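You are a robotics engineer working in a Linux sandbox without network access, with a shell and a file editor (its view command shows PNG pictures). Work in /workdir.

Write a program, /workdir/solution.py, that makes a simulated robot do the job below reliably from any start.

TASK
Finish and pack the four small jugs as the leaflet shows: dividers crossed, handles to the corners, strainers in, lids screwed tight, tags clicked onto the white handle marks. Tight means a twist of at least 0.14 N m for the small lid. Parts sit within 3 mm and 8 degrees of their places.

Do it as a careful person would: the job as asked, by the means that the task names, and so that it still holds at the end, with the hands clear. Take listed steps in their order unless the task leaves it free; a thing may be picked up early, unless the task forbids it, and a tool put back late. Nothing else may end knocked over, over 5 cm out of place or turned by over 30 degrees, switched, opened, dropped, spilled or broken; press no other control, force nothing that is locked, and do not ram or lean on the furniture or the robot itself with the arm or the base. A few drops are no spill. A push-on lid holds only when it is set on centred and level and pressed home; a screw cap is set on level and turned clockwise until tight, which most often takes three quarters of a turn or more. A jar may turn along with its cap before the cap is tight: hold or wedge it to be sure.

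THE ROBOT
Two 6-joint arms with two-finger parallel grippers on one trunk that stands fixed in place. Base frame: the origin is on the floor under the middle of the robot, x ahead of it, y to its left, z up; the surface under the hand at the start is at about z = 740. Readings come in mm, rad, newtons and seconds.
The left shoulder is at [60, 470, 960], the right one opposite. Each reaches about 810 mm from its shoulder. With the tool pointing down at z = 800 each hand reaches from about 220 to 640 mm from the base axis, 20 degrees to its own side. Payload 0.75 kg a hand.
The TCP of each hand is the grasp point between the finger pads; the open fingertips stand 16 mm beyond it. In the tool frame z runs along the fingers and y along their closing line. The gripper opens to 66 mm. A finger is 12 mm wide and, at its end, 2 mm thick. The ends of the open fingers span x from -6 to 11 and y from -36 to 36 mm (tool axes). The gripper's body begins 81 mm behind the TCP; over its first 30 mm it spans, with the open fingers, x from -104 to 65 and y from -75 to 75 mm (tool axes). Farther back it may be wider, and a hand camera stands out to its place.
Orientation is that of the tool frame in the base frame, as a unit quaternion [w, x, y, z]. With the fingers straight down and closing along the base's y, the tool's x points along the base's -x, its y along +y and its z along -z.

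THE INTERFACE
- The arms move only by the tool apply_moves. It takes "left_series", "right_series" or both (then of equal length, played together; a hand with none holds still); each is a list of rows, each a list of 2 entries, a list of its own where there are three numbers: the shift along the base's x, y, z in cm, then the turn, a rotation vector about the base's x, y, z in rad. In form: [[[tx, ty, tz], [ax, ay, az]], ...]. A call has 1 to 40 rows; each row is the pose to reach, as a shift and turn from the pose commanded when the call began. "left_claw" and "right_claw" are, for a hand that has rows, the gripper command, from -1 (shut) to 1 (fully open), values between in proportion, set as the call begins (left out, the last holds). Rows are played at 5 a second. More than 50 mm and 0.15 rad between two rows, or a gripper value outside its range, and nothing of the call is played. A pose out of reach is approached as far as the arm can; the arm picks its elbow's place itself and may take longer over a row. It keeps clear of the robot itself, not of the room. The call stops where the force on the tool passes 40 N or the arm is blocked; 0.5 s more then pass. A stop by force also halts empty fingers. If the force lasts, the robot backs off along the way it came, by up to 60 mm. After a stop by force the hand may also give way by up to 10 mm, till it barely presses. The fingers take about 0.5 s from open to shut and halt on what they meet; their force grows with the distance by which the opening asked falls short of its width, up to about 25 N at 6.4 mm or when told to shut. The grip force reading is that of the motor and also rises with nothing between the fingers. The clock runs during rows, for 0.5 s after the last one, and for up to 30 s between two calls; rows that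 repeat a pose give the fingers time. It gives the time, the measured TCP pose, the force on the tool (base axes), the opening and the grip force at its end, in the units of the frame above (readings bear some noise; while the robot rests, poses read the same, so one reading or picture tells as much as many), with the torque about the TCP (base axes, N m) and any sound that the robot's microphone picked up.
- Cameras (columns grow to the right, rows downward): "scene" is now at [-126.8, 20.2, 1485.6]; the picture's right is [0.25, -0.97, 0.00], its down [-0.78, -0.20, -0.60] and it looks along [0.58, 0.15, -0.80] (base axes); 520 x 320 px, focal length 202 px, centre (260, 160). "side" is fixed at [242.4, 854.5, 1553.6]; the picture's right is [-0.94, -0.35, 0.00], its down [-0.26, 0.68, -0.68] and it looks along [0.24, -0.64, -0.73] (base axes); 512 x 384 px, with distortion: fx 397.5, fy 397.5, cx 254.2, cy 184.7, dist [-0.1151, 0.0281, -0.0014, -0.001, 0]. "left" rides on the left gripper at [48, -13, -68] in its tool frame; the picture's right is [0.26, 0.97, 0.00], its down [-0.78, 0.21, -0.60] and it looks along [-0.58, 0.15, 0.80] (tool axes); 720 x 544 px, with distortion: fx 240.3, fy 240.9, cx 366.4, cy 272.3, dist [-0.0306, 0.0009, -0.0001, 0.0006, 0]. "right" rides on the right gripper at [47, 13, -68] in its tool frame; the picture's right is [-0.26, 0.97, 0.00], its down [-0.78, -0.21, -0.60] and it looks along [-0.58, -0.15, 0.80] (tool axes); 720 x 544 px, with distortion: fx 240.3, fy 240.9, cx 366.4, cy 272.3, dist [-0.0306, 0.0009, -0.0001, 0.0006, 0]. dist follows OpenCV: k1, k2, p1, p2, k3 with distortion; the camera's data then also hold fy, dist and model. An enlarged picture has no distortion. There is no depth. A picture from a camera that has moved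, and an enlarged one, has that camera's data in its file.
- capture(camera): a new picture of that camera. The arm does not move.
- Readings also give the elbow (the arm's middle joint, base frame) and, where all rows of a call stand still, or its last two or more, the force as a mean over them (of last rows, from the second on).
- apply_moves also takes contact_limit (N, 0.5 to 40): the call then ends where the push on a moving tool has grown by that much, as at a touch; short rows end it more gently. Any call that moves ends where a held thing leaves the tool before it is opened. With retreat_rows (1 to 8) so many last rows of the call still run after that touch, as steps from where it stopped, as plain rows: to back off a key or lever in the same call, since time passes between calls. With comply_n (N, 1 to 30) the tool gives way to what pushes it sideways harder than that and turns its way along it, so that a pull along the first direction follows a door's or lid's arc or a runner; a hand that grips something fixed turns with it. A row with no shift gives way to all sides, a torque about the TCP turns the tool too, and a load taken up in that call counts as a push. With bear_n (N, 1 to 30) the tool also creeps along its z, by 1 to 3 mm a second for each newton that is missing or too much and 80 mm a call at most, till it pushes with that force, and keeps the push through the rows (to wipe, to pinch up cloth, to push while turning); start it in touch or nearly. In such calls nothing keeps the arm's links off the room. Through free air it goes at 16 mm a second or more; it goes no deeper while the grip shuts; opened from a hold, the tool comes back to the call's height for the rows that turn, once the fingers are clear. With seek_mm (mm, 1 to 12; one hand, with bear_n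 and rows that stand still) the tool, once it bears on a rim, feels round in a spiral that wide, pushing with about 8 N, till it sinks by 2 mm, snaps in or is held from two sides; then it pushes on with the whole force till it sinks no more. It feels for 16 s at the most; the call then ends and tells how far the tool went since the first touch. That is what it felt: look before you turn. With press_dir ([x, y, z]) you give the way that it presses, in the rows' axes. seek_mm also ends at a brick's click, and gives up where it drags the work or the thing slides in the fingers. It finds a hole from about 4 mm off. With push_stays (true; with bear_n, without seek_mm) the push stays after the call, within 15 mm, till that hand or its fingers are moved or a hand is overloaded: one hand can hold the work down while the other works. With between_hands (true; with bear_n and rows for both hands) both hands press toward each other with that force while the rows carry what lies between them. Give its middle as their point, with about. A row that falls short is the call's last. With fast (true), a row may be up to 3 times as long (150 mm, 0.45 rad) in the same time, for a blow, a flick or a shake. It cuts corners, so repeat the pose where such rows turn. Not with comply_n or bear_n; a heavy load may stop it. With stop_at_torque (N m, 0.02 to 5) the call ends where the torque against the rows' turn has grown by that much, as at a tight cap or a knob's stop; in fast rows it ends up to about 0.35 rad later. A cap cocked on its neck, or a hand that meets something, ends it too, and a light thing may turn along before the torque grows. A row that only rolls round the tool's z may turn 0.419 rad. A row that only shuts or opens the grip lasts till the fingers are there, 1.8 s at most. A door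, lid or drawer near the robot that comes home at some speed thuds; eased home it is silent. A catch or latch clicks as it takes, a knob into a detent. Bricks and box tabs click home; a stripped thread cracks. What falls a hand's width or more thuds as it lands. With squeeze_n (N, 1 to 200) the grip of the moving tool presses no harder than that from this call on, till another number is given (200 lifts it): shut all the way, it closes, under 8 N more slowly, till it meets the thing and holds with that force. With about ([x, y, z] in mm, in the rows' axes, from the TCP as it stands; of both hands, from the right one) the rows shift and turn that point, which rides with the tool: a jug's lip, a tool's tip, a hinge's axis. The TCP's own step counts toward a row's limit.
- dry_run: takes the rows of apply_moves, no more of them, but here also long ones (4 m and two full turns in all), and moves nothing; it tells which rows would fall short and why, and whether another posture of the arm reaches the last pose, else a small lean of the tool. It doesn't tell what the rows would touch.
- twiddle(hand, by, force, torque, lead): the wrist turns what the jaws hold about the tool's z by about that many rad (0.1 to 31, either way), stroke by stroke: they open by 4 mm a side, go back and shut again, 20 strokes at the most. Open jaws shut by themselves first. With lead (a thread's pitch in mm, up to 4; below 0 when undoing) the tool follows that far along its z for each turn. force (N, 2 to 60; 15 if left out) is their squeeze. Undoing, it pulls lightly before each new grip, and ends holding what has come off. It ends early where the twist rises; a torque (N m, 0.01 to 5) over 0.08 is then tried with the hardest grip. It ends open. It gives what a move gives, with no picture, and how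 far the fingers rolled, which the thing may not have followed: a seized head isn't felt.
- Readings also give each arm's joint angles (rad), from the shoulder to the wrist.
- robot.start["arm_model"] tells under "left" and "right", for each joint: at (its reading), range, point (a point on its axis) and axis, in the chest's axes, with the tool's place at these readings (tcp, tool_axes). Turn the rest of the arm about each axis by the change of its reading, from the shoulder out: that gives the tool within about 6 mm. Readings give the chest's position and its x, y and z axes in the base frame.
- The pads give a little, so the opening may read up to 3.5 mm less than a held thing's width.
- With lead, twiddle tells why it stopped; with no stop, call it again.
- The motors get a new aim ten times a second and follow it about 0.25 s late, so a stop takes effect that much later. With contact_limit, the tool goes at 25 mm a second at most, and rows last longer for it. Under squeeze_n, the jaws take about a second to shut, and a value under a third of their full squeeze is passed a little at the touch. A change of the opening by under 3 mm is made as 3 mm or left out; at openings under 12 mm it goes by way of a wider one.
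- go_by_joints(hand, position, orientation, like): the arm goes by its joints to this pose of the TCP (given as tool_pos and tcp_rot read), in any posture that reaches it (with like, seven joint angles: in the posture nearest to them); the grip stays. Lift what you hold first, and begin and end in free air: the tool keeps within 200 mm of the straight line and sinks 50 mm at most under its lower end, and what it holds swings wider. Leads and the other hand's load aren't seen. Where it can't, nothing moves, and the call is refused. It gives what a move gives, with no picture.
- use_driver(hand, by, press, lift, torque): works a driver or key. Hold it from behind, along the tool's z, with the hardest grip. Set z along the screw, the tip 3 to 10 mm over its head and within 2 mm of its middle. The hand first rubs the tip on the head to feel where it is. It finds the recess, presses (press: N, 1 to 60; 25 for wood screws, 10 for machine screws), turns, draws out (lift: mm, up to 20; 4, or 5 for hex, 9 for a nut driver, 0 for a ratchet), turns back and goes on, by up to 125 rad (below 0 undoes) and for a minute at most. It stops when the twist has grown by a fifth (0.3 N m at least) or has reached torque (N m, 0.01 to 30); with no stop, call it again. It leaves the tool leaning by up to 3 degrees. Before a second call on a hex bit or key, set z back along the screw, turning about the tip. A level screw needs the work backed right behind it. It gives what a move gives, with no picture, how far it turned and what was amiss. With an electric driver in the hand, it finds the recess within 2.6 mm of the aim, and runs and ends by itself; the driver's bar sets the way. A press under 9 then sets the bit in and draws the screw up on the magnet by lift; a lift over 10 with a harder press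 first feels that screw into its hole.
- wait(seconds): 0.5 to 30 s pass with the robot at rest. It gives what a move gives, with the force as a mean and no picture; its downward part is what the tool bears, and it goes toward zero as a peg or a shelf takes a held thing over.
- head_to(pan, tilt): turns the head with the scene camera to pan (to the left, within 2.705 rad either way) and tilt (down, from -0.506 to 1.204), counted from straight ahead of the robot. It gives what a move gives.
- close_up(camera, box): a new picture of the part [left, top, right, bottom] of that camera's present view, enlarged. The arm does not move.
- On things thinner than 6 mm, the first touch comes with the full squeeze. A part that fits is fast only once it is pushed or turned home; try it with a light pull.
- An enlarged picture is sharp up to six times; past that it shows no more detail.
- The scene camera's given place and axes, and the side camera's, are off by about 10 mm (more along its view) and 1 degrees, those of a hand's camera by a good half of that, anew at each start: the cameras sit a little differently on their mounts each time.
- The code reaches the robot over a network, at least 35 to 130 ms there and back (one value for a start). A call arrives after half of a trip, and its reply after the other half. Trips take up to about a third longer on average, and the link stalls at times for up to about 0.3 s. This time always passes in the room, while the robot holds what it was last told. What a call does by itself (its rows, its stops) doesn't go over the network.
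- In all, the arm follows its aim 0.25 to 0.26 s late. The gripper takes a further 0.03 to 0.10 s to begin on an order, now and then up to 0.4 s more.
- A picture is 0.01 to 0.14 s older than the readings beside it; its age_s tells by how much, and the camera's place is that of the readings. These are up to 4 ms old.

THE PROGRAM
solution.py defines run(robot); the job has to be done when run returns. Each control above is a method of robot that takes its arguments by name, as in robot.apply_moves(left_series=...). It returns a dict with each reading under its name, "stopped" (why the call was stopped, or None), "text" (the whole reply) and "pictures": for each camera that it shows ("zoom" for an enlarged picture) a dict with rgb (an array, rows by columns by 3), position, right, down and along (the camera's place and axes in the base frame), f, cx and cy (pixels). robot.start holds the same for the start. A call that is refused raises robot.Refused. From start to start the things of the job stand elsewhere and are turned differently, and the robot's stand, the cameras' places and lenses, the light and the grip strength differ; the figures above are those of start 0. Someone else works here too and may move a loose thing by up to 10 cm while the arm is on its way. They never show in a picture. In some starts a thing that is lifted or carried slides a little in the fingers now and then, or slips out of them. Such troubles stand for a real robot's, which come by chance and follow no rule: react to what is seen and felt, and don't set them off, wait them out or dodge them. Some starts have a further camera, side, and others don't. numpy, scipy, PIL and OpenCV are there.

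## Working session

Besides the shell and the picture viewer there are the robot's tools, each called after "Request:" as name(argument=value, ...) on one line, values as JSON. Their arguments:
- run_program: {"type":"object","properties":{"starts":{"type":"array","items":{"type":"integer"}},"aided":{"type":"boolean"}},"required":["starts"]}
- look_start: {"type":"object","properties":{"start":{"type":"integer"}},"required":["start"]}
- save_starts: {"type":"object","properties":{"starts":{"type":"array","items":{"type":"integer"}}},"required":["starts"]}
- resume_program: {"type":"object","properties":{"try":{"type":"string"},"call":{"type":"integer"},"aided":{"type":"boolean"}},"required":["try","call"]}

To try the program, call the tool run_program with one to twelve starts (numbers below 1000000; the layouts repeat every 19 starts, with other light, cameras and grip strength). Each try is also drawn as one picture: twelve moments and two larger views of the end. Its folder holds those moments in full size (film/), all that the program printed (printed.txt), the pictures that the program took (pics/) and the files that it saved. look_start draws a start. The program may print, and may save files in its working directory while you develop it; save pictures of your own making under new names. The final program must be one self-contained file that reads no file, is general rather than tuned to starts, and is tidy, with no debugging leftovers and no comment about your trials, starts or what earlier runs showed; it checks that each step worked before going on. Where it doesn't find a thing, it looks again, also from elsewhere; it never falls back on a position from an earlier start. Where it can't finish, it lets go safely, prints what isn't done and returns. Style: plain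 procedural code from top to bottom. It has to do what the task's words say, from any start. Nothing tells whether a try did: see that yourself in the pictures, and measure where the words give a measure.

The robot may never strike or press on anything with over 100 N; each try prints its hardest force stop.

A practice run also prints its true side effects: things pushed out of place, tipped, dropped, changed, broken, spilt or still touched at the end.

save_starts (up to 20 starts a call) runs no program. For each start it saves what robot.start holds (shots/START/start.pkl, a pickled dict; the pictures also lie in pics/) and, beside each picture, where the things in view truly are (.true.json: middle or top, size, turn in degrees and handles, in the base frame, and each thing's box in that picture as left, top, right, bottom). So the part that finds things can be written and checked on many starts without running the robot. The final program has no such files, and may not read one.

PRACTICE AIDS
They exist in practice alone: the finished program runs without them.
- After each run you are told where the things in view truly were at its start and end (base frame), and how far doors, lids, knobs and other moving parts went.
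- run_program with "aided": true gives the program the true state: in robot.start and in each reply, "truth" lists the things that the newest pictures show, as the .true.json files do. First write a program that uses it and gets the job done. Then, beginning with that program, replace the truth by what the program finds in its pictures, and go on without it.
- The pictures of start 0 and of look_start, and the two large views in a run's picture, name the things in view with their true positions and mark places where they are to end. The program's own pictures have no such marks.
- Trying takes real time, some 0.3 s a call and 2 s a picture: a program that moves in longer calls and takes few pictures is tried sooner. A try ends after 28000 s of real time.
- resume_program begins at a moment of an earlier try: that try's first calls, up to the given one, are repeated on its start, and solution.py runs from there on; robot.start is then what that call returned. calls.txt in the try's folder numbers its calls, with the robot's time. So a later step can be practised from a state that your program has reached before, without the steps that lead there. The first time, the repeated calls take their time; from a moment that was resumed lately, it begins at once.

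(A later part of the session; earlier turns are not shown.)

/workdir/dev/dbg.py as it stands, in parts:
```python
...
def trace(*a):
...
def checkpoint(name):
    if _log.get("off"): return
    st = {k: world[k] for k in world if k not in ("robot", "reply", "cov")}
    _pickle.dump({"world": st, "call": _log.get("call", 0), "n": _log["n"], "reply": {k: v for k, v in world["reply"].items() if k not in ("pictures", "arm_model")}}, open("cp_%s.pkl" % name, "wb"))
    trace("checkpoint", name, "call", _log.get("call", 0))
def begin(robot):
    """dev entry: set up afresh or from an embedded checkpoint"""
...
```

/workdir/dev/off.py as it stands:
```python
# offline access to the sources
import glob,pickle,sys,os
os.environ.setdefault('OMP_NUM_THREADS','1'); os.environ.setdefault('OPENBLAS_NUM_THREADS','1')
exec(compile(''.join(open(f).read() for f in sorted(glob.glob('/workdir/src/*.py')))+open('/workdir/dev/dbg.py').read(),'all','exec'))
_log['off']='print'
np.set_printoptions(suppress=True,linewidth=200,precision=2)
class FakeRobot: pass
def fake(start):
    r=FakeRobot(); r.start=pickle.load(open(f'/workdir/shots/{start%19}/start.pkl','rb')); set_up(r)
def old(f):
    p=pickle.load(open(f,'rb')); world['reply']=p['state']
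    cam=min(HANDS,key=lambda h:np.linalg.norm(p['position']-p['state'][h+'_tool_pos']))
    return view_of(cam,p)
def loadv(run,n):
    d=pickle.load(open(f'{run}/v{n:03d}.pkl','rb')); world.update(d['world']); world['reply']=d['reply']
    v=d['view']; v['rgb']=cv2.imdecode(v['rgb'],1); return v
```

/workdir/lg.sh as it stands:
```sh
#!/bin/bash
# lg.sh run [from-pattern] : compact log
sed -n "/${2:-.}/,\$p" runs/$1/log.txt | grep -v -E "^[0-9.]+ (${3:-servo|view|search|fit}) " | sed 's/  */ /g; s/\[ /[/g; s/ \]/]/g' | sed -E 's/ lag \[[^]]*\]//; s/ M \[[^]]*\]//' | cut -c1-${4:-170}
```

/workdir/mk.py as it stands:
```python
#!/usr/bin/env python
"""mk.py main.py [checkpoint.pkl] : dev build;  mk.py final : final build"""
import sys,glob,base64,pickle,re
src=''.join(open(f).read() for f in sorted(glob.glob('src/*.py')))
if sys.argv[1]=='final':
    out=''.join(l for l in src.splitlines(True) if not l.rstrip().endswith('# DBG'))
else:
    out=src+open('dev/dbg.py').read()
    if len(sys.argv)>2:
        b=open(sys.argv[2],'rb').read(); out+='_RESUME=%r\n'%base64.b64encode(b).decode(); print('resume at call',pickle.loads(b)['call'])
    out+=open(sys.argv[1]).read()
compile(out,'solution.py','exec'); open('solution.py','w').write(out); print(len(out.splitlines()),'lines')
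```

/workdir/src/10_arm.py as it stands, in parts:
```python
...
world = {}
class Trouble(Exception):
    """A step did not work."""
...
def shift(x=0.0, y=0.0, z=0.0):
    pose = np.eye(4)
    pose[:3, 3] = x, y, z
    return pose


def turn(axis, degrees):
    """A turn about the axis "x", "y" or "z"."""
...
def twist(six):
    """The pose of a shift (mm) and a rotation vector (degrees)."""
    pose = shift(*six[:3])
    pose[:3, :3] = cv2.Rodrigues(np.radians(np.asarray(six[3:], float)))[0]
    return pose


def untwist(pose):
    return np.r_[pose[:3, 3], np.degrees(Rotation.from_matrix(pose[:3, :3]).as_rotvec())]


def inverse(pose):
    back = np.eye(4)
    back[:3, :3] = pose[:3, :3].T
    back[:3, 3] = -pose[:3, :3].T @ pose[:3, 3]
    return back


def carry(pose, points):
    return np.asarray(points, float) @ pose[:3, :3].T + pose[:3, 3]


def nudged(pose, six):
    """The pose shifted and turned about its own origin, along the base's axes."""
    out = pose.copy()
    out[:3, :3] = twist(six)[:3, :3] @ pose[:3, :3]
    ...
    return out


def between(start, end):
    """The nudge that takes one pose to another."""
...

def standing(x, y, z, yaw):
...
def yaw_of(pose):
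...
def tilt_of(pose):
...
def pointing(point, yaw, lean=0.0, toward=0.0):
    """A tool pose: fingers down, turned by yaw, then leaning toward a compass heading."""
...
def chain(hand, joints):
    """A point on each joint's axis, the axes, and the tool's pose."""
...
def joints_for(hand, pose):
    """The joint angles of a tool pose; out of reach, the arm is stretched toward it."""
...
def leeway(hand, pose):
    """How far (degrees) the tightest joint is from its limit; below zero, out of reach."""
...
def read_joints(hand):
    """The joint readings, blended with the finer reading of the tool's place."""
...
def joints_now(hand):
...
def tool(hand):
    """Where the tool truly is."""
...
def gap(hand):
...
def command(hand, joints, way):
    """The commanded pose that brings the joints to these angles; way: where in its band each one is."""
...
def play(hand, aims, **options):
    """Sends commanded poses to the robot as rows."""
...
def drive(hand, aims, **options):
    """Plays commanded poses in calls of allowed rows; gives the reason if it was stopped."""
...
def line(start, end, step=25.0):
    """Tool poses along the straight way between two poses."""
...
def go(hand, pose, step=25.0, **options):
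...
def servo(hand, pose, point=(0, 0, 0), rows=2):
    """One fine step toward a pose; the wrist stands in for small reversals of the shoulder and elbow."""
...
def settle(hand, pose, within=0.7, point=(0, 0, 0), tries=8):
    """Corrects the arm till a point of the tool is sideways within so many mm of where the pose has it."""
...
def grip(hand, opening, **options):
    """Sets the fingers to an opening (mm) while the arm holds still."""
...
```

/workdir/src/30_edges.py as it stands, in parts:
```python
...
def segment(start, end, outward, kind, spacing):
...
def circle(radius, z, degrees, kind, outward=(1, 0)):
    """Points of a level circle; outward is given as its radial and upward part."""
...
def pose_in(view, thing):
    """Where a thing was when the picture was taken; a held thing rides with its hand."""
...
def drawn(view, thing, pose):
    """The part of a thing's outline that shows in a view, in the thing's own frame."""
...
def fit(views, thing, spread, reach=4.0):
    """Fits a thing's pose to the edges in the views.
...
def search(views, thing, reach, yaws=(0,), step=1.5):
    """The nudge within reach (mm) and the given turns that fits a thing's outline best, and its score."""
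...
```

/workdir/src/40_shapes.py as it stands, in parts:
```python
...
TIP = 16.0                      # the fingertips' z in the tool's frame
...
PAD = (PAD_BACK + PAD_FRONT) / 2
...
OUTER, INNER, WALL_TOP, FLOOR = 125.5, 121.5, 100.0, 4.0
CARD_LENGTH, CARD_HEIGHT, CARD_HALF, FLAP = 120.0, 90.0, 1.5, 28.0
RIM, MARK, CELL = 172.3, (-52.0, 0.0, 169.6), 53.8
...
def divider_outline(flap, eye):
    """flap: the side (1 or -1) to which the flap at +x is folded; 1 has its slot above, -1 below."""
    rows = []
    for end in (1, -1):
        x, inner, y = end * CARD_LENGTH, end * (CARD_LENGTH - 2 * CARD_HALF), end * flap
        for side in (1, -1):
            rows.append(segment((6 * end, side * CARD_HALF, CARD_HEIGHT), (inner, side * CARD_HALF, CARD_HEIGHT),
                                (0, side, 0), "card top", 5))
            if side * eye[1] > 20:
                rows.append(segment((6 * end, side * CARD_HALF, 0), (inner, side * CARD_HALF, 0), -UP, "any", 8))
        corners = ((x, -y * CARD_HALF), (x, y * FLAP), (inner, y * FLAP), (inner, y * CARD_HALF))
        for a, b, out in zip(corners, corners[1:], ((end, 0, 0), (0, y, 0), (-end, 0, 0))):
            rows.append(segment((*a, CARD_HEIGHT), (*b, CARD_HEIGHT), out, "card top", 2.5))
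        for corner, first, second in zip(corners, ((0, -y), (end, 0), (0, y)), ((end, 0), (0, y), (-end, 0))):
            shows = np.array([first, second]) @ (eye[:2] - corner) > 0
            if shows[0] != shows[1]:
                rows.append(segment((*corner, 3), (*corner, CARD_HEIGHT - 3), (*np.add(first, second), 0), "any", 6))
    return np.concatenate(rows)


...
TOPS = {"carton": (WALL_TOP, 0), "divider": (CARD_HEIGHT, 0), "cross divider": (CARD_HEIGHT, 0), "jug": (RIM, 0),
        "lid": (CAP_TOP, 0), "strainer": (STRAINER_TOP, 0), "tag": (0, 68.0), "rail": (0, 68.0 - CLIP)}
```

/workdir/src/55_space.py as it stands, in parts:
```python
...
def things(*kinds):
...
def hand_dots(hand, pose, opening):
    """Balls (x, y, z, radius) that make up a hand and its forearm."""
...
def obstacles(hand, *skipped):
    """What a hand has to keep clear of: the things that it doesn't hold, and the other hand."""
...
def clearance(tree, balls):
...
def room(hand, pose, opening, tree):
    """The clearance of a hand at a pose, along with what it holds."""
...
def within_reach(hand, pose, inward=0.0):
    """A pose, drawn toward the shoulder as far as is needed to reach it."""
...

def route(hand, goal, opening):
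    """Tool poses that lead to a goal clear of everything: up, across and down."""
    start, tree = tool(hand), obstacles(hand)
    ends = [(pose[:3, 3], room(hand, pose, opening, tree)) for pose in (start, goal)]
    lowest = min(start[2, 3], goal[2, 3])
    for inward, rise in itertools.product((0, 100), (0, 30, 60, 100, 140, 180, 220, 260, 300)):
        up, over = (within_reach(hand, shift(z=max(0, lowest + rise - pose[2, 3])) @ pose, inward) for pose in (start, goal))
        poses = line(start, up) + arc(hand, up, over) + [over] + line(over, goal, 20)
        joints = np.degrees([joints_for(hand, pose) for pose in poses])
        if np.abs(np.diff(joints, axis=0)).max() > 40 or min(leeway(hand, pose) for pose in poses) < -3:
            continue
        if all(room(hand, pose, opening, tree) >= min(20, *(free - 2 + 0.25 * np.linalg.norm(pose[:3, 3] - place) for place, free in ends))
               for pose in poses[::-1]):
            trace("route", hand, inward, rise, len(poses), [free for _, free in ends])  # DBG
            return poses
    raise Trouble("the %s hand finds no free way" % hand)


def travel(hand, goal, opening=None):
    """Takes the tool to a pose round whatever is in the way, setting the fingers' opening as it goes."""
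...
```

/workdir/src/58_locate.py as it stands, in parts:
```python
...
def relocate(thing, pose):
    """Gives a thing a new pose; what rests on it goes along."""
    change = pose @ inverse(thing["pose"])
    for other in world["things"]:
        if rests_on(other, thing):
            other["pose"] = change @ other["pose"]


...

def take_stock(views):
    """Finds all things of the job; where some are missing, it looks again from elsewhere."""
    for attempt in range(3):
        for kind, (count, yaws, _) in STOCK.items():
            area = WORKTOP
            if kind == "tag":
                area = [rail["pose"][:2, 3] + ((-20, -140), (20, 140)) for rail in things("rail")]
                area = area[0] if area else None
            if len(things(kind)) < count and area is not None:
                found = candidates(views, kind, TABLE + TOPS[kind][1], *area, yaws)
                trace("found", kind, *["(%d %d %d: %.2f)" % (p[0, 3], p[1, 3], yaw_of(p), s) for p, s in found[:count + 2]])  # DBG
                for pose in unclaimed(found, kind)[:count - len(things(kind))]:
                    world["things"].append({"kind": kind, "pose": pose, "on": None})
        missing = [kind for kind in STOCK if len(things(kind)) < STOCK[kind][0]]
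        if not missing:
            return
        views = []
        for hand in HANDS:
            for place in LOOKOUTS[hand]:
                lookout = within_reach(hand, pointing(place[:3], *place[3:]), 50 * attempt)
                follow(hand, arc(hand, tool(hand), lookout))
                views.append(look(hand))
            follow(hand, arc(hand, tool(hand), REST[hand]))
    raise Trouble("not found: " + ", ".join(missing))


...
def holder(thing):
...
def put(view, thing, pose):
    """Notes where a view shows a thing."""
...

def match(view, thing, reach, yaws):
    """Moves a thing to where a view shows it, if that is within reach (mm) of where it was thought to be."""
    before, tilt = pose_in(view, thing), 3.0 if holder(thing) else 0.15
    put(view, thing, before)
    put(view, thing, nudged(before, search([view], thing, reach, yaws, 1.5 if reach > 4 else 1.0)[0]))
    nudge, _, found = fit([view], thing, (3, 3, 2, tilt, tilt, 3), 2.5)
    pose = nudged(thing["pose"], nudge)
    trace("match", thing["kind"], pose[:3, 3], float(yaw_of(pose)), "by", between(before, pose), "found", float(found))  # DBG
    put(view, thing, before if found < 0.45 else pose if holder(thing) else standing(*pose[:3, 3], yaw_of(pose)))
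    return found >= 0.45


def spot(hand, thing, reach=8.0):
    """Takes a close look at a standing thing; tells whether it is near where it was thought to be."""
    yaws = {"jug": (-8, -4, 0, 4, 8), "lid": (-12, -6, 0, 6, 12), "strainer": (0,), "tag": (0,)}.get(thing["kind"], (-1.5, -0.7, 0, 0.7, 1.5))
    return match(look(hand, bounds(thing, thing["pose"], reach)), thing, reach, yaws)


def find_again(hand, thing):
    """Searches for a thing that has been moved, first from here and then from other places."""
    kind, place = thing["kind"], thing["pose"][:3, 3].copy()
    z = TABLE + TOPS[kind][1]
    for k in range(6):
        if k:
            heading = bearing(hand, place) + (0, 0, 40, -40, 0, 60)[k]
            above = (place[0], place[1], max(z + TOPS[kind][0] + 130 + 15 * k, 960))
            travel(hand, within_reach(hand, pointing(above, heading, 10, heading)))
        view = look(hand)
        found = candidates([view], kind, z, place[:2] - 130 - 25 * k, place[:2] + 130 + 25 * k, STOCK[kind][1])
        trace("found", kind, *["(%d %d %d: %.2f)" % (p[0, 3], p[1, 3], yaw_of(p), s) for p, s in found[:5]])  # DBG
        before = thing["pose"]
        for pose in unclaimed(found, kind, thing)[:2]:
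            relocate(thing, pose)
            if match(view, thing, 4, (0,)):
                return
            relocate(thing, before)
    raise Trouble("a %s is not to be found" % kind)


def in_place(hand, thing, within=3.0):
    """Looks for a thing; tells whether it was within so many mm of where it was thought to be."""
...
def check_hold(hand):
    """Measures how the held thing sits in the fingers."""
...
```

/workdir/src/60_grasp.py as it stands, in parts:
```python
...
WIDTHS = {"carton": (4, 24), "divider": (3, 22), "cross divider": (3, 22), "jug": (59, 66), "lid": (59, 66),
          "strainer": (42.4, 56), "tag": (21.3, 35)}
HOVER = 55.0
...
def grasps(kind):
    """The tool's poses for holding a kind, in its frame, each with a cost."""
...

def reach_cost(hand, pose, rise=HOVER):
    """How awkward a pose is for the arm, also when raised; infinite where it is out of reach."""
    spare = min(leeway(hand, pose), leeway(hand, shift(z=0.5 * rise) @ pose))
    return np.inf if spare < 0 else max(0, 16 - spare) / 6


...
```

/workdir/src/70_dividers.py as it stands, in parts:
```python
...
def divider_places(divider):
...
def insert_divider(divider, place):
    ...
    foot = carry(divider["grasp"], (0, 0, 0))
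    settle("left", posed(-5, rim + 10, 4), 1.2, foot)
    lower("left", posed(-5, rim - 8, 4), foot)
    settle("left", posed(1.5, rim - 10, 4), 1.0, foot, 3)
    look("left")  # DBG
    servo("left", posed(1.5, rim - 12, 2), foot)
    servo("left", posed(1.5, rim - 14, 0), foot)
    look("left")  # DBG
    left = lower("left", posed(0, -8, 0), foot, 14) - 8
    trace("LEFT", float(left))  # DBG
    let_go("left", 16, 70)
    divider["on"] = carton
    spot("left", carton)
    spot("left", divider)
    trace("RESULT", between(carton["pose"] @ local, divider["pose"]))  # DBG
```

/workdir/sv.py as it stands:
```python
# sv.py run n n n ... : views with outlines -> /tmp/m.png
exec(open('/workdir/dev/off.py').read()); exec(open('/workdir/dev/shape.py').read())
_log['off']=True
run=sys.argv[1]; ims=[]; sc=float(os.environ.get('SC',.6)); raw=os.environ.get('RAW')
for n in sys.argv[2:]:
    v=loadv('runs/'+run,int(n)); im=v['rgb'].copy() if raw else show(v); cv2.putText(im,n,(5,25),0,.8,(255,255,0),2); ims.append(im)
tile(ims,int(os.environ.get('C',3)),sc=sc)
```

```bash
cd /workdir && grep -E " view " runs/013_start0/log.txt | awk '{printf "%s:%s%s ",$1,$3,substr($4,1,1)}'; ./lg.sh 013_start0 '^205.5' | tail -9; timeout 100 python sv.py 013_start0 18 20 22 23 24 27 28 29 30 34 35 39
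```

```text
65.5:16r 69.1:17r 78.6:18r 82.7:19r 87.4:20l 90.1:21l 107.7:22l 107.7:23l 116.1:24l 118.3:25l 131.9:26l 131.9:27l 139.7:28r 142.4:29r 151.9:30r 156.5:31r 160.5:32l 163.1:33l 192.5:34l 192.5:35l 198.7:36l 200.6:37l 214.2:38l 214.2:39l 209.0 play left 3 {} at [436.96 191.31 835.26] F [-4.4, 4.2, 21.9] gap 2.10 24.60 
210.1 play left 3 {} at [438.44 190.41 833.7] F [-8.1, 5.1, 32.1] gap 2.10 24.70 
210.1 LEFT 1.66
211.7 play left 4 {'left_claw': np.float64(-0.5151515151515151)} at [433.06 194.55 811.85] F [1.3, -0.3, 2.4] gap 16.10 0.00 
214.2 play left 10 {} at [430.74 197. 859.49] F [1.2, -1.3, -4.0] gap 16.10 0.10 
214.2 match carton [484.07 191.24 742.76] -0.79 by [-4.24 -1.13 -0.02 -0.01 -0.01 0.36] found 1.00
214.2 match cross divider [478.15 188.93 726.98] -1.03 by [-2.99 -4.47 0.67 0.07 0. 0.03] found 0.58
214.2 RESULT [-5.92 -2.31 -19.78 -0. -0. -0.23]
214.2 checkpoint cro call 149
```

View /tmp/m.png

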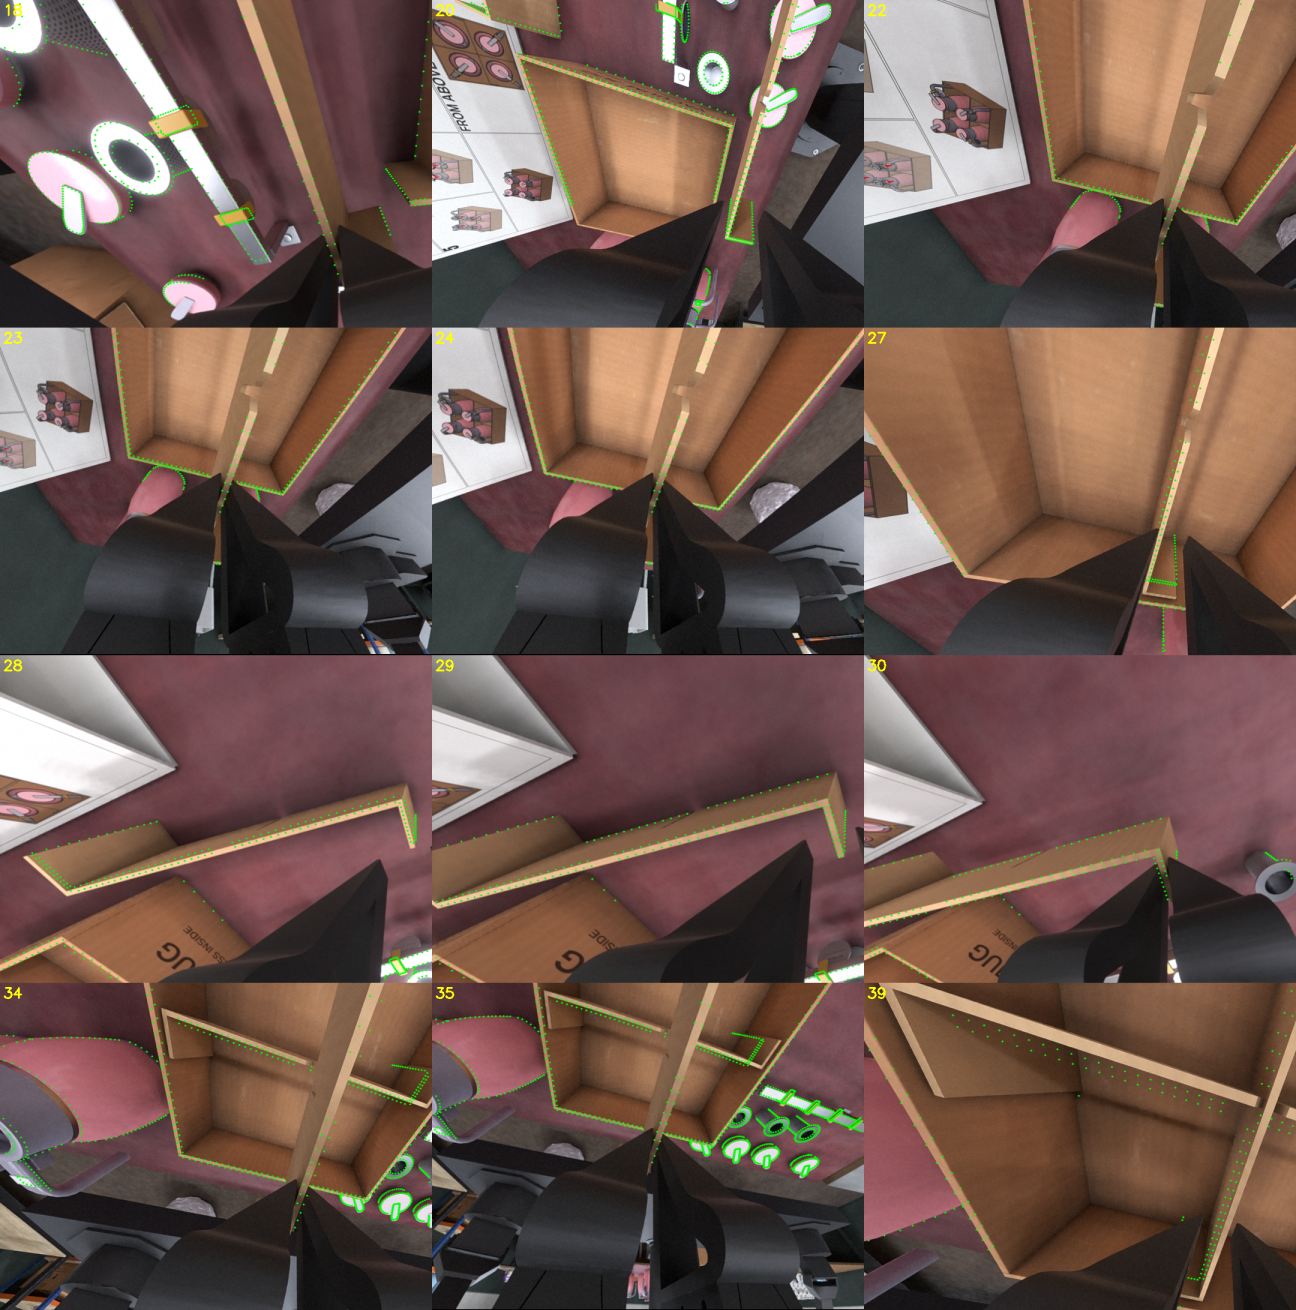

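```bash
cd /workdir && python - <<'E'
p='src/58_locate.py'; s=open(p).read()
a=s.index('def match('); b=s.index('def spot(')
s=s[:a]+'''def match(view, thing, reach, yaws):
    """Moves a thing to where a view shows it, if that is within reach (mm) of where it was thought to be."""
    before, held = pose_in(view, thing), holder(thing)
    pose, best = before, 0.0
    for searching in (False, True):
        put(view, thing, before)
        if searching:
            put(view, thing, nudged(before, search([view], thing, reach, yaws, 1.5 if reach > 4 else 1.0)[0]))
        nudge, _, found = fit([view], thing, (2, 2, 2, 3, 3, 3) if held else (3, 3, 0.8, 0.15, 0.15, 3), 2.5)
        if found > max(best + 0.03, 0.45):
            pose, best = nudged(thing["pose"], nudge), found
        if found > 0.92:
            break
    trace("match", thing["kind"], pose[:3, 3], float(yaw_of(pose)), float(tilt_of(pose)), "by", between(before, pose), "found", float(best), float(found))  # DBG
    put(view, thing, pose if held else standing(*pose[:3, 3], yaw_of(pose)))
    return best > 0


'''+s[b:]
s=s.replace('''                    world["things"].append({"kind": kind, "pose": pose, "on": None})
''','''                    thing = {"kind": kind, "pose": pose, "on": None}
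                    world["things"].append(thing)
                    refine(views, thing)
''')
s=s.replace('''def take_stock(views):''','''def refine(views, thing):
    """Fits a standing thing to the views that show it best."""
    def shown(view):
        return len(drawn(view, thing, thing["pose"])) / np.linalg.norm(view["pose"][:3, 3] - thing["pose"][:3, 3])

    views = sorted(views, key=shown)[-5:]
    if thing["kind"] == "jug":
        fits = [fit(views, dict(thing, pose=thing["pose"] @ turn("z", yaw)), (1, 1, 1, 0.1, 0.1, 1), 3) for yaw in ()]
    pose = nudged(thing["pose"], fit(views, thing, (3, 3, 3, 0.1, 0.1, 3), 4)[0])
    thing["pose"] = standing(*pose[:3, 3], yaw_of(pose))


def take_stock(views):''')
s=s.replace('''    if thing["kind"] == "jug":
        fits = [fit(views, dict(thing, pose=thing["pose"] @ turn("z", yaw)), (1, 1, 1, 0.1, 0.1, 1), 3) for yaw in ()]
''','')
open(p,'w').write(s)

p='src/40_shapes.py'; s=open(p).read()
s=s.replace('''        corners = ((x, -y * CARD_HALF)''','''        if flap > 0:
            rows.append(segment((5.5 * end, -1, CARD_HEIGHT), (5.5 * end, 1, CARD_HEIGHT), (-end, 0, 0), "card top", 0.4))
        else:
            near = np.copysign(CARD_HALF, eye[1])
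            rows.append(segment((2 * end, near, 8), (2 * end, near, 44), (-end, 0, 0), "bright", 4))
        corners = ((x, -y * CARD_HALF)''')
open(p,'w').write(s)

p='src/60_grasp.py'; s=open(p).read()
a=s.index('def reach_cost'); 
s=s[:a]+'''def reach_cost(hand, pose, rise):
    """How awkward a pose is for the arm, also when raised; infinite where it is out of reach."""
    spare = min(leeway(hand, pose), leeway(hand, shift(z=rise) @ pose))
    return np.inf if spare < 0 else max(0, 16 - spare) / 6


def room_cost(hand, pose, opening, tree):
    free = min(clearance(tree, hand_dots(hand, shift(z=z) @ pose, opening)) for z in (0, 25))
    return np.inf if free < 3.5 else max(0, 14 - free) / 3


def best_grasp(hand, thing, start, goals, rise, allowed=lambda grasp: True):
    """The cheapest way for a hand to take a thing from a pose to one of the goals: cost, grasp and goal.

    rise: from how high above it the goal is approached. The cost is infinite where there is no way.
    """
    width, opening = WIDTHS[thing["kind"]]
    tree, options, best = obstacles(hand, thing), [], (np.inf, None, None)
    for grasp, cost in grasps(thing["kind"]):
        cost += reach_cost(hand, start @ grasp, 35)
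        if cost < np.inf and allowed(grasp):
            options += [(cost + reach_cost(hand, goal @ grasp, rise), grasp, goal) for goal in goals]
    for cost, grasp, goal in sorted(options, key=lambda option: option[0])[:250]:
        if cost >= best[0]:
            break
        cost += room_cost(hand, start @ grasp, opening, tree) + room_cost(hand, goal @ grasp, min(opening, width + 8), tree)
        if cost < best[0]:
            best = (cost, grasp, goal)
    return best


# ---------------------------------------------------------------- picking up and setting down

def above(hand, pose, height):
    return within_reach(hand, shift(z=height) @ pose)


def force(hand):
    return np.array(world["reply"][hand + "_ft_force"])


def lower(hand, pose, point=(0, 0, 0), step=10.0, beyond=0.0, push=7.0):
    """Goes down to a pose, or so many mm beyond, in corrected steps; gives the height that is left.

    It ends where it is held up with a push (N), and the arm then eases off.
    """
    arm = world[hand]
    bands = arm["bias"].copy(), arm["way"].copy()
    for _ in range(30):
        height = tool(hand)[2, 3] - pose[2, 3]
        if height + beyond < 1.2:
            break
        down = min(step, height + beyond, max(4.0, height - 2) if beyond else step)
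        servo(hand, shift(z=height - down) @ pose, point)
        if height - (tool(hand)[2, 3] - pose[2, 3]) > 0.6 * down or force(hand)[2] < 4.5:
            bands = arm["bias"].copy(), arm["way"].copy()
        elif force(hand)[2] > push:
            height = tool(hand)[2, 3] - pose[2, 3]
            arm["bias"], arm["way"] = bands
            drive(hand, [command(hand, joints_now(hand), arm["way"])])
            return height
    return tool(hand)[2, 3] - pose[2, 3]


def close_on(hand, thing, grasp):
    """Brings the fingers round a thing and shuts them; False if it was elsewhere or is not held."""
    width, opening = WIDTHS[thing["kind"]]
    sunk = TOPS[thing["kind"]][0] - carry(grasp, (PAD, 0, TIP))[2]
    travel(hand, above(hand, thing["pose"] @ grasp, sunk + HOVER), opening)
    if not in_place(hand, thing, 9):
        return False
    go(hand, above(hand, thing["pose"] @ grasp, sunk + 20), 15)
    if not in_place(hand, thing, 4):
        return False
    servo(hand, shift(z=sunk + 10) @ thing["pose"] @ grasp)
    settle(hand, shift(z=sunk + 7) @ thing["pose"] @ grasp, 1.3)
    if lower(hand, thing["pose"] @ grasp) < 4 and abs(grip(hand, 0) - width + 1.5) < 3.5:
        if holder(thing):
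            world[holder(thing)]["held"] = None
        world[hand]["held"], thing["on"] = thing, None
        thing["grasp"] = inverse(tool(hand)) @ thing["pose"]
        thing["grasp"] = shift(y=-carry(thing["grasp"], carry(grasp, (PAD, 0, TIP)))[1]) @ thing["grasp"]
        return True
    grip(hand, opening)
    go(hand, above(hand, tool(hand), sunk + HOVER), 15)
    return False


def let_go(hand, opening, rise):
    """Opens the fingers and draws them straight up."""
    thing, world[hand]["held"] = world[hand]["held"], None
    if thing:
        thing["pose"] = standing(*thing["pose"][:3, 3], yaw_of(thing["pose"]))
    grip(hand, opening)
    go(hand, above(hand, tool(hand), rise), 8)


def holding(hand, pose):
    """The tool's pose that has the held thing at a pose."""
    return pose @ inverse(world[hand]["held"]["grasp"])


def pick(hand, thing, plan):
    """Takes a thing up with the grasp that the plan gives, and gives the plan's goal."""
    for _ in range(6):
        cost, grasp, goal = plan()
        if cost == np.inf:
            break
        trace("PICK", hand, thing["kind"], float(cost), grasp[:3, 3], "lean", float(tilt_of(grasp)), "yaw", float(yaw_of(grasp)))  # DBG
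        if close_on(hand, thing, grasp):
            return goal
    raise Trouble("the %s hand could not take a %s" % (hand, thing["kind"]))
'''
open(p,'w').write(s)
p='src/70_dividers.py'; s=open(p).read()
s=s.replace('''left = lower("left", posed(0, -8, 0), foot, 14) - 8''','''left = lower("left", posed(0, 0, 0), foot, 14, 6)''')
open(p,'w').write(s)
E
cat > src/72_jugs.py <<'E'


# ---------------------------------------------------------------- jugs

# The cells in the order of filling, farthest from the left arm first, as places in the carton.
CELLS = [standing(CELL * x, CELL * y, FLOOR, np.degrees(np.arctan2(-y, -x))) for x, y in ((1, -1), (1, 1), (-1, -1), (-1, 1))]


def pack_jug(cell):
    carton = things("carton")[0]
    rim = WALL_TOP - FLOOR

    def plan(jug):
        return best_grasp("left", jug, jug["pose"], [carton["pose"] @ cell], rim + 12)

    def posed(inward, height):
        return holding("left", carton["pose"] @ cell @ shift(inward, 0, height))

    jug = min((jug for jug in things("jug") if jug["on"] is None), key=lambda jug: plan(jug)[0])
    pick("left", jug, lambda: plan(jug))
    go("left", above("left", tool("left"), 30), 8)
    check_hold("left")
    for _ in range(4):
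        travel("left", within_reach("left", posed(3.5, rim + 22)))
        check_hold("left")
        if in_place("left", carton):
            break
    foot = jug["grasp"][:3, 3]
    settle("left", posed(3.5, rim + 8), 2.0, foot)
    lower("left", posed(3.5, 20), foot, 16)
    check_hold("left")
    spot("left", carton)
    settle("left", posed(0, 10), 0.8, foot)
    trace("LEFT", float(lower("left", posed(0, 0), foot, 5, 6)), between(carton["pose"] @ cell, jug["pose"]))  # DBG
    let_go("left", 66, 75)
    jug["on"] = carton
    spot("left", carton)
    spot("left", jug)
    trace("RESULT", between(carton["pose"] @ cell, jug["pose"]))  # DBG
E
cat > dev/e7.py <<'E'
def run(robot):
    begin(robot)
    carton=things('carton')[0]
    for d in things('divider','cross divider'): d['pose']=divider_places(d)[0]
    try:
        for k,cell in enumerate(CELLS):
            pack_jug(cell)
            checkpoint('jug%d'%k)
    except Trouble as e: print('TROUBLE',e)
E
cat > /tmp/c.py <<'E'
import pickle
d=pickle.load(open('runs/013_start0/cp_cro.pkl','rb')); print(d['call'])
E
python /tmp/c.py; tail -2 runs/013_start0/calls.txt; wc -l runs/013_start0/calls.txt; python mk.py dev/e7.py runs/013_start0/cp_cro.pkl
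```

```text
149
148 214.3 s close_up
149 214.5 s close_up
149 runs/013_start0/calls.txt
resume at call 149
1572 lines
```

Request:
resume_program(try="013_start0", call=149)

```text
start 0: the program ran to its end; ended at 311 s after 65 calls; force stops 0; side effects: fin jug is still touched; picture: runs/014_start0/film.png
truly, at the start (base frame, mm): display carton middle [489.0, 194.0, 790.0], turned -90.0 degrees; card divider middle [535.0, -90.0, 785.0], turned -90.0 degrees; card divider middle [618.0, -72.0, 785.0], turned -99.0 degrees; small jug middle [383.0, 412.0, 826.0], turned -2.0 degrees; tea strainer middle [404.0, 26.0, 767.0], turned -86.0 degrees; small jug middle [353.0, 533.0, 826.0], turned -5.0 degrees; tea strainer middle [407.0, -57.0, 767.0], turned -103.0 degrees; small jug middle [566.0, 418.0, 826.0], turned 19.0 degrees; tea strainer middle [412.0, -131.0, 767.0], turned -92.0 degrees; small jug middle [632.0, 583.0, 826.0], turned -9.0 degrees; tea strainer middle [515.0, -258.0, 767.0], turned -88.0 degrees; small lid middle [311.0, 36.0, 756.0], turned 38.0 degrees; clip tag middle [460.0, -14.0, 780.0], turned -90.0 degrees; small lid middle [311.0, -52.0, 756.0], turned 32.0 degrees; clip tag middle [460.0, -68.0, 780.0], turned -90.0 degrees; small lid middle [312.0, -141.0, 756.0], turned 43.0 degrees
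truly, at the end (base frame, mm): display carton middle [485.0, 194.0, 790.0], turned -90.0 degrees; card divider middle [485.0, 193.0, 789.0], turned -90.0 degrees; card divider middle [486.0, 193.0, 789.0], turned 0.0 degrees; small jug middle [560.0, 130.0, 830.0], turned 121.0 degrees; tea strainer middle [404.0, 26.0, 767.0], turned -86.0 degrees; small jug middle [468.0, 185.0, 961.0], turned 28.0 degrees; tea strainer middle [407.0, -57.0, 767.0], turned -103.0 degrees; small jug middle [566.0, 418.0, 826.0], turned 19.0 degrees; tea strainer middle [412.0, -131.0, 767.0], turned -92.0 degrees; small jug middle [632.0, 583.0, 826.0], turned -9.0 degrees; tea strainer middle [515.0, -258.0, 767.0], turned -88.0 degrees; small lid middle [311.0, 36.0, 756.0], turned 38.0 degrees; clip tag middle [460.0, -14.0, 780.0], turned -90.0 degrees; small lid middle [311.0, -52.0, 756.0], turned 32.0 degrees; clip tag middle [460.0, -68.0, 780.0], turned -90.0 degrees; small lid middle [312.0, -141.0, 756.0], turned 43.0 degrees
TROUBLE a carton is not to be found
```

```bash
cd /workdir; ./lg.sh 014_start0 . 'servo|search|fit|route' | cut -c1-140 | sed 's/play left//' | head -120
```

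```text
214.2 PICK left jug 2.75 [4.25 -1.14 165.2] lean 16.00 yaw 165.00
221.0  28 {'left_claw': 1.0} at [412.23 403.06 976.57] F [2.7, -0.4, -3.7] gap 66.00 0.00 
222.4  4 {'left_claw': 1.0} at [409.68 406.96 981.06] F [4.3, -0.5, -2.4] gap 66.00 0.20 
222.4 view 40 left
222.4 match jug [403.97 410.43 741.05] -2.14 0.05 by [-0.03 0.43 1.05 -0.03 0.03 -2.14] found 0.82 0.82
224.1  4 {} at [406.89 409.96 946.46] F [1.1, 0.0, 2.4] gap 66.00 0.00 
224.1 view 41 left
224.1 match jug [404.12 410.37 741.2] -2.12 0.02 by [0.16 -0.05 0.15 -0.02 0.02 0.02] found 0.80 0.80
225.6  3 {} at [408.37 409.43 937.62] F [0.5, 0.1, 3.0] gap 66.00 0.10 
226.8  3 {} at [408.86 408.98 927.76] F [0.4, -0.2, 2.2] gap 66.00 0.00 
227.9  3 {} at [407.2 408.65 916.59] F [1.2, -0.4, 2.1] gap 66.00 0.10 
229.1  3 {} at [408.74 408.8 908.09] F [0.6, 1.0, 2.7] gap 66.00 0.00 
230.0  2 {} at [408.32 409. 905.9] F [-0.3, 0.4, 1.2] gap 66.00 0.10 
231.6  4 {'left_claw': np.float64(-1.0)} at [408.4 409.25 905.83] F [2.5, -0.4, 7.9] gap 56.80 25.00 
233.2  5 {} at [409.14 408.79 935.1] F [1.9, -0.1, -6.8] gap 56.80 25.10 
233.2 view 42 left
233.2 hold jug pose [403.07 408.57 770.52] -1.96 tilt 0.93 found 0.88
239.8  28 {} at [533.08 143.05 1023.85] F [16.4, -10.2, 1.2] gap 56.80 25.20 
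239.8 view 43 left
239.8 hold jug pose [534.67 146.14 859.23] 134.52 tilt 2.35 found 0.83
239.8 view 44 left
239.8 match carton [482.92 192.1 742.04] -0.90 0.11 by [-1.14 0.85 -0.72 -0.11 -0.02 -0.11] found 0.97 0.97
241.4  3 {} at [529.81 142.3 1014.07] F [16.1, -9.9, 1.4] gap 56.80 25.10 
242.8  4 {} at [531.77 141.72 1002.87] F [11.6, -7.1, 0.5] gap 56.80 24.70 
244.2  4 {} at [529.63 145.07 982.56] F [11.3, -6.9, -1.3] gap 56.80 25.00 
245.5  4 {} at [531.47 143.56 970.45] F [9.9, -4.4, -1.4] gap 56.80 25.00 
246.9  4 {} at [531.55 145.29 953.63] F [12.0, -7.2, -1.8] gap 56.80 25.00 
248.4  5 {} at [532.34 144.32 942.24] F [0.7, 0.1, 0.9] gap 56.80 25.30 
249.6  3 {} at [531.12 142. 930.05] F [0.2, -1.1, 0.5] gap 56.80 25.20 
249.6 view 45 left
249.6 hold jug pose [532.35 137.94 765.59] 133.52 tilt 0.34 found 0.81
249.6 view 46 left
249.6 match carton [482.75 192.73 741.03] -0.89 0.11 by [-0.17 0.63 -1.01 -0.1 -0.04 0.01] found 1.00 1.00
251.2  3 {} at [534.42 142.21 920.54] F [-1.8, 0.8, -0.1] gap 56.80 24.30 
252.2  2 {} at [535.5 141.34 919.14] F [2.0, -0.5, 1.0] gap 56.80 24.90 
253.2  2 {} at [533.76 140.53 918.28] F [1.8, -0.3, -0.5] gap 56.80 25.30 
254.1  2 {} at [533.32 140.84 915.1] F [0.5, 0.0, -1.0] gap 56.80 25.10 
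255.3  3 {} at [535.05 141.36 921.75] F [-10.0, 5.5, -3.2] gap 56.80 24.60 
256.2  2 {} at [536.96 140.47 920.92] F [-3.8, 3.3, -1.5] gap 56.80 25.20 
257.2  2 {} at [535.68 141.44 917.6] F [-11.7, 7.2, -3.6] gap 56.80 24.80 
258.4  3 {} at [535.84 140.49 911.84] F [3.9, -2.3, 2.9] gap 56.80 25.20 
259.3  2 {} at [536.4 139.43 911.64] F [6.9, -3.4, 8.1] gap 56.80 24.60 
260.1  1 {} at [536.38 139.25 911.63] F [6.3, -2.5, 5.8] gap 56.80 24.40 
260.1 LEFT 2.09 [2.79 -3.43 2.16 -0.68 -0.43 0.51]
261.6  4 {'left_claw': np.float64(1.0)} at [535.63 138.86 910.07] F [4.3, -2.5, 0.7] gap 66.00 0.00 
264.4  11 {} at [536.69 135.96 999.68] F [-6.2, 2.1, -3.8] gap 66.00 0.00 
264.4 view 47 left
264.4 match carton [482.75 192.73 741.03] -0.89 0.00 by [0. 0. 0. 0. 0. -0.] found 0.00 0.17
264.4 view 48 left
264.4 match jug [586.36 84.85 747.19] 134.63 0.00 by [0. 0. 0. 0. 0. 0.] found 0.00 0.00
264.4 RESULT [5.09 -6.25 2.16 0. 0. 0.51]
264.4 checkpoint jug0 call 188
264.4 PICK left jug 1.53 [3.95 0. 165.78] lean 8.00 yaw 180.00
270.3  23 {'left_claw': 1.0} at [373.52 526.11 976.15] F [6.9, 1.6, 0.6] gap 66.00 0.10 
270.3 view 49 left
270.3 match jug [375.39 531.39 740.74] -5.35 0.08 by [-0.61 -0.61 0.74 -0.08 0.01 -5.35] found 0.85 0.85
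271.8  3 {} at [378.79 531.39 948.98] F [-0.5, 0.3, 2.3] gap 66.00 0.10 
271.8 view 50 left
271.8 match jug [375.52 531.29 740.49] -5.40 0.06 by [0.13 -0.1 -0.25 -0.05 0.03 -0.05] found 0.87 0.87
273.4  3 {} at [379.28 532.42 938.83] F [0.6, 1.0, 3.3] gap 66.00 0.00 
274.4  2 {} at [378.61 530.66 934.19] F [-0.2, -0.1, 3.1] gap 66.00 0.00 
275.5  3 {} at [380.08 530.05 924.58] F [0.2, -0.3, 2.7] gap 66.00 0.10 
276.7  3 {} at [378.3 530.71 914.21] F [0.1, 0.3, 3.4] gap 66.00 0.00 
277.6  2 {} at [379.74 529.81 905.43] F [-0.8, -0.9, 1.4] gap 66.00 0.10 
279.2  4 {'left_claw': np.float64(-1.0)} at [379.24 529.98 905.07] F [2.5, 0.3, 5.4] gap 58.70 24.80 
280.8  5 {} at [379.42 530.63 932.86] F [1.5, 1.0, -6.9] gap 58.70 25.00 
280.8 view 51 left
280.8 hold jug pose [373.94 531.02 768.91] -5.05 tilt 0.50 found 0.86
288.8  35 {} at [573.76 277.92 1031.12] F [1.2, -1.0, 0.2] gap 58.70 24.90 
288.8 view 52 left
288.8 hold jug pose [587.79 297.13 868.75] -133.97 tilt 7.00 found 0.79
288.8 view 53 left
288.8 match carton [482.75 192.73 741.03] -0.89 0.00 by [0. 0. 0. 0. 0. -0.] found 0.00 0.00
288.8 view 54 left
288.8 found carton (480 190 0: 0.14) (554 188 -1: 0.13) (420 190 0: 0.10) (476 66 -3: 0.09) (544 148 -3: 0.09)
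295.2  23 {} at [478.39 197.77 1002.71] F [4.0, -1.2, 11.9] gap 58.70 25.20 
295.2 view 55 left
295.2 found carton (485 191 0: 0.24) (441 191 0: 0.20) (555 191 0: 0.20) (605 191 0: 0.15) (389 191 0: 0.14)
298.8  11 {} at [476.69 180.51 1001.69] F [-6.3, 1.9, 13.6] gap 58.90 25.10 
298.8 view 56 left
298.8 found carton (468 192 -1: 0.22) (520 190 -1: 0.20) (606 190 0: 0.17) (426 192 0: 0.17) (358 192 0: 0.17)
303.4  16 {} at [490.28 207.96 1002.4] F [-8.4, 4.8, -3.0] gap 58.90 25.20 
303.4 view 57 left
303.4 found carton (483 191 0: 0.23) (481 145 -1: 0.16) (487 313 0: 0.15) (485 257 -1: 0.14) (479 67 0: 0.13)
306.7  10 {} at [480.78 188.12 1009.62] F [9.8, -6.6, -1.2] gap 58.90 25.10 
306.7 view 58 left
306.7 found carton (486 192 0: 0.23) (528 192 0: 0.18) (436 192 0: 0.17) (568 190 0: 0.15) (358 192 0: 0.13)
310.8  13 {} at [483.21 191.3 1042.27] F [-7.2, 4.2, -4.1] gap 58.90 25.20 
310.8 view 59 left
310.8 found carton (481 191 0: 0.20) (429 193 -1: 0.12) (605 189 0: 0.11) (379 441 0: 0.11) (357 193 0: 0.11)
```

```bash
cd /workdir && python - <<'E'
p='src/58_locate.py'; s=open(p).read()
s=s.replace('''            other["pose"] = change @ other["pose"]
''','''            other["pose"] = twist(untwist(change @ other["pose"]))
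''')
s=s.replace('''            travel(hand, within_reach(hand, pointing(above, heading, 10, heading)))''','''            travel(hand, clear_above(hand, pointing(above, heading, 10, heading)))''')
open(p,'w').write(s)
p='src/55_space.py'; s=open(p).read()
s=s.replace('''def route(''','''def clear_above(hand, pose):
    """A pose, raised till the hand and its load have room there."""
    tree = obstacles(hand)
    for rise in range(0, 240, 15):
        raised = within_reach(hand, shift(z=rise) @ pose)
        if room(hand, raised, gap(hand), tree) >= 20:
            break
    return raised


def route(''')
open(p,'w').write(s)
E
cat > dev/e8.py <<'E'
def run(robot):
    begin(robot); h='left'
    travel(h,pointing((500,170,990),-30)); go(h,pointing((500,170,960),-30))
    R=[]
    for j,st in ((4,.1),(3,.1),(0,.04),(2,.15),(1,.15)):
        q=joints_for(h,world[h]['aim'])
        for d in [1]*10+[-1]*20+[1]*10:
            q=q.copy(); q[j]+=np.radians(st*d); play(h,[chain(h,q)[2]]); R.append((j,q,read_joints(h)))
    _pickle.dump(R,open('R.pkl','wb'))
E
python mk.py dev/e8.py runs/012_start10/cp_stock.pkl
```

```text
resume at call 34
1582 lines
```

Request:
resume_program(try="012_start10", call=34)

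```text
start 10: the program ran to its end; ended at 236 s after 202 calls; force stops 0; side effects: none; picture: runs/015_start10/film.png
truly, at the start (base frame, mm): 
truly, at the end (base frame, mm):
```

```bash
cd /workdir && cat > /tmp/p.py <<'E'
import pickle,numpy as np,cv2,sys
R=pickle.load(open(sys.argv[1]+'/R.pkl','rb'))
C=np.degrees([r[1] for r in R]);Q=np.degrees([r[2] for r in R]); n=len(R)
W=1500;H=170; im=np.full((6*H,W,3),255,np.uint8)
for j in range(6):
    base=C[0,j]; sc=[150,40,40,60,60,80][j]
    for g in np.arange(-3,3.1,.5): cv2.line(im,(0,int(j*H+H/2-g*sc)),(W,int(j*H+H/2-g*sc)),(230,230,230)) if abs(g*sc)<H/2 else 0
    for A,col in ((C,(0,0,255)),(Q,(0,0,0))):
        pts=np.c_[np.arange(n)*W/n,j*H+H/2-(A[:,j]-base)*sc].astype(np.int32); cv2.polylines(im,[pts],False,col,1)
        for p in pts: cv2.circle(im,tuple(map(int,p)),2,col,-1)
    cv2.putText(im,'j%d'%j,(3,j*H+15),0,.5,(255,0,0))
cv2.imwrite('/tmp/m.png',im)
E
python /tmp/p.py runs/015_start10
```

```text
(no output)
```

View /tmp/m.png

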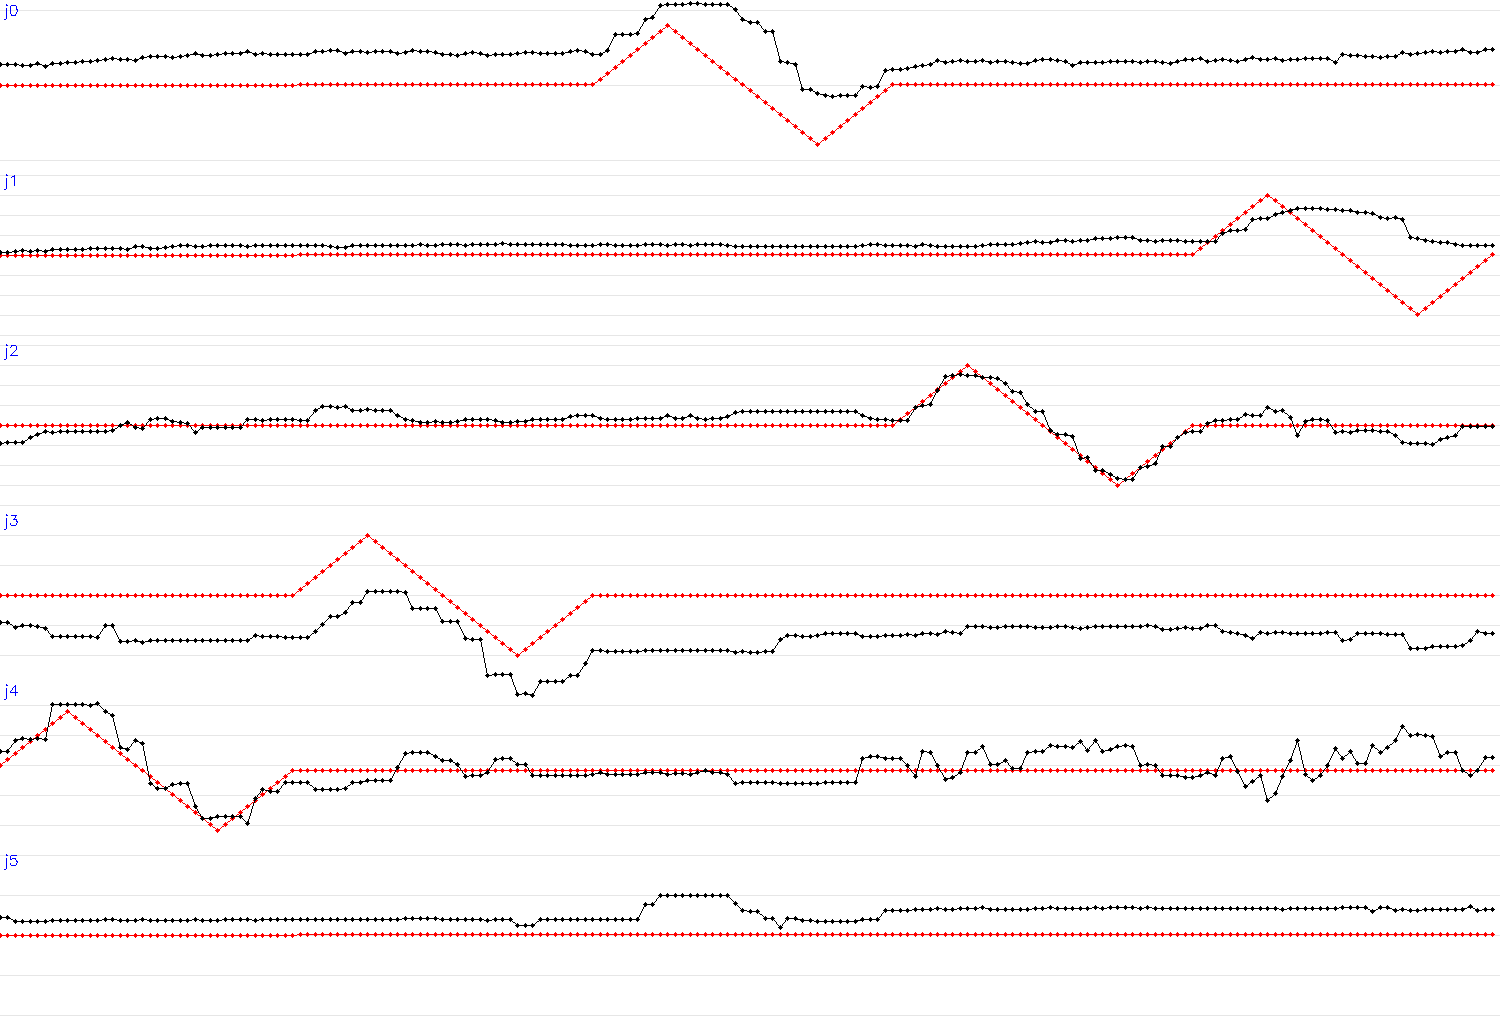

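```bash
cd /workdir && cat > /tmp/p.py <<'E'
exec(open('dev/off.py').read()); fake(10)
R=pickle.load(open(sys.argv[1]+'/R.pkl','rb'))
P0=chain('left',R[0][1])[2]
C=np.array([between(P0,chain('left',r[1])[2]) for r in R]);Q=np.array([between(P0,chain('left',r[2])[2]) for r in R]); n=120
W=1500;H=170; im=np.full((6*H,W,3),255,np.uint8); Q-=(Q-C)[:n].mean(0)
for j in range(6):
    sc=[22,22,22,70,70,70][j]; u=1 if j<3 else .573
    for g in np.arange(-6,6.1)*u: cv2.line(im,(0,int(j*H+H/2-g*sc)),(W,int(j*H+H/2-g*sc)),(230,230,230)) if abs(g*sc)<H/2 else 0
    for A,col in ((C,(0,0,255)),(Q,(0,0,0))):
        pts=np.c_[np.arange(n)*W/n,j*H+H/2-A[:n,j]*sc].astype(np.int32); cv2.polylines(im,[pts],False,col,1)
        for p in pts: cv2.circle(im,tuple(map(int,p)),2,col,-1)
    cv2.putText(im,'x y z rx ry rz'.split()[j],(3,j*H+15),0,.5,(255,0,0))
cv2.imwrite('/tmp/m.png',im)
E
python /tmp/p.py runs/015_start10
```

```text
(no output)
```

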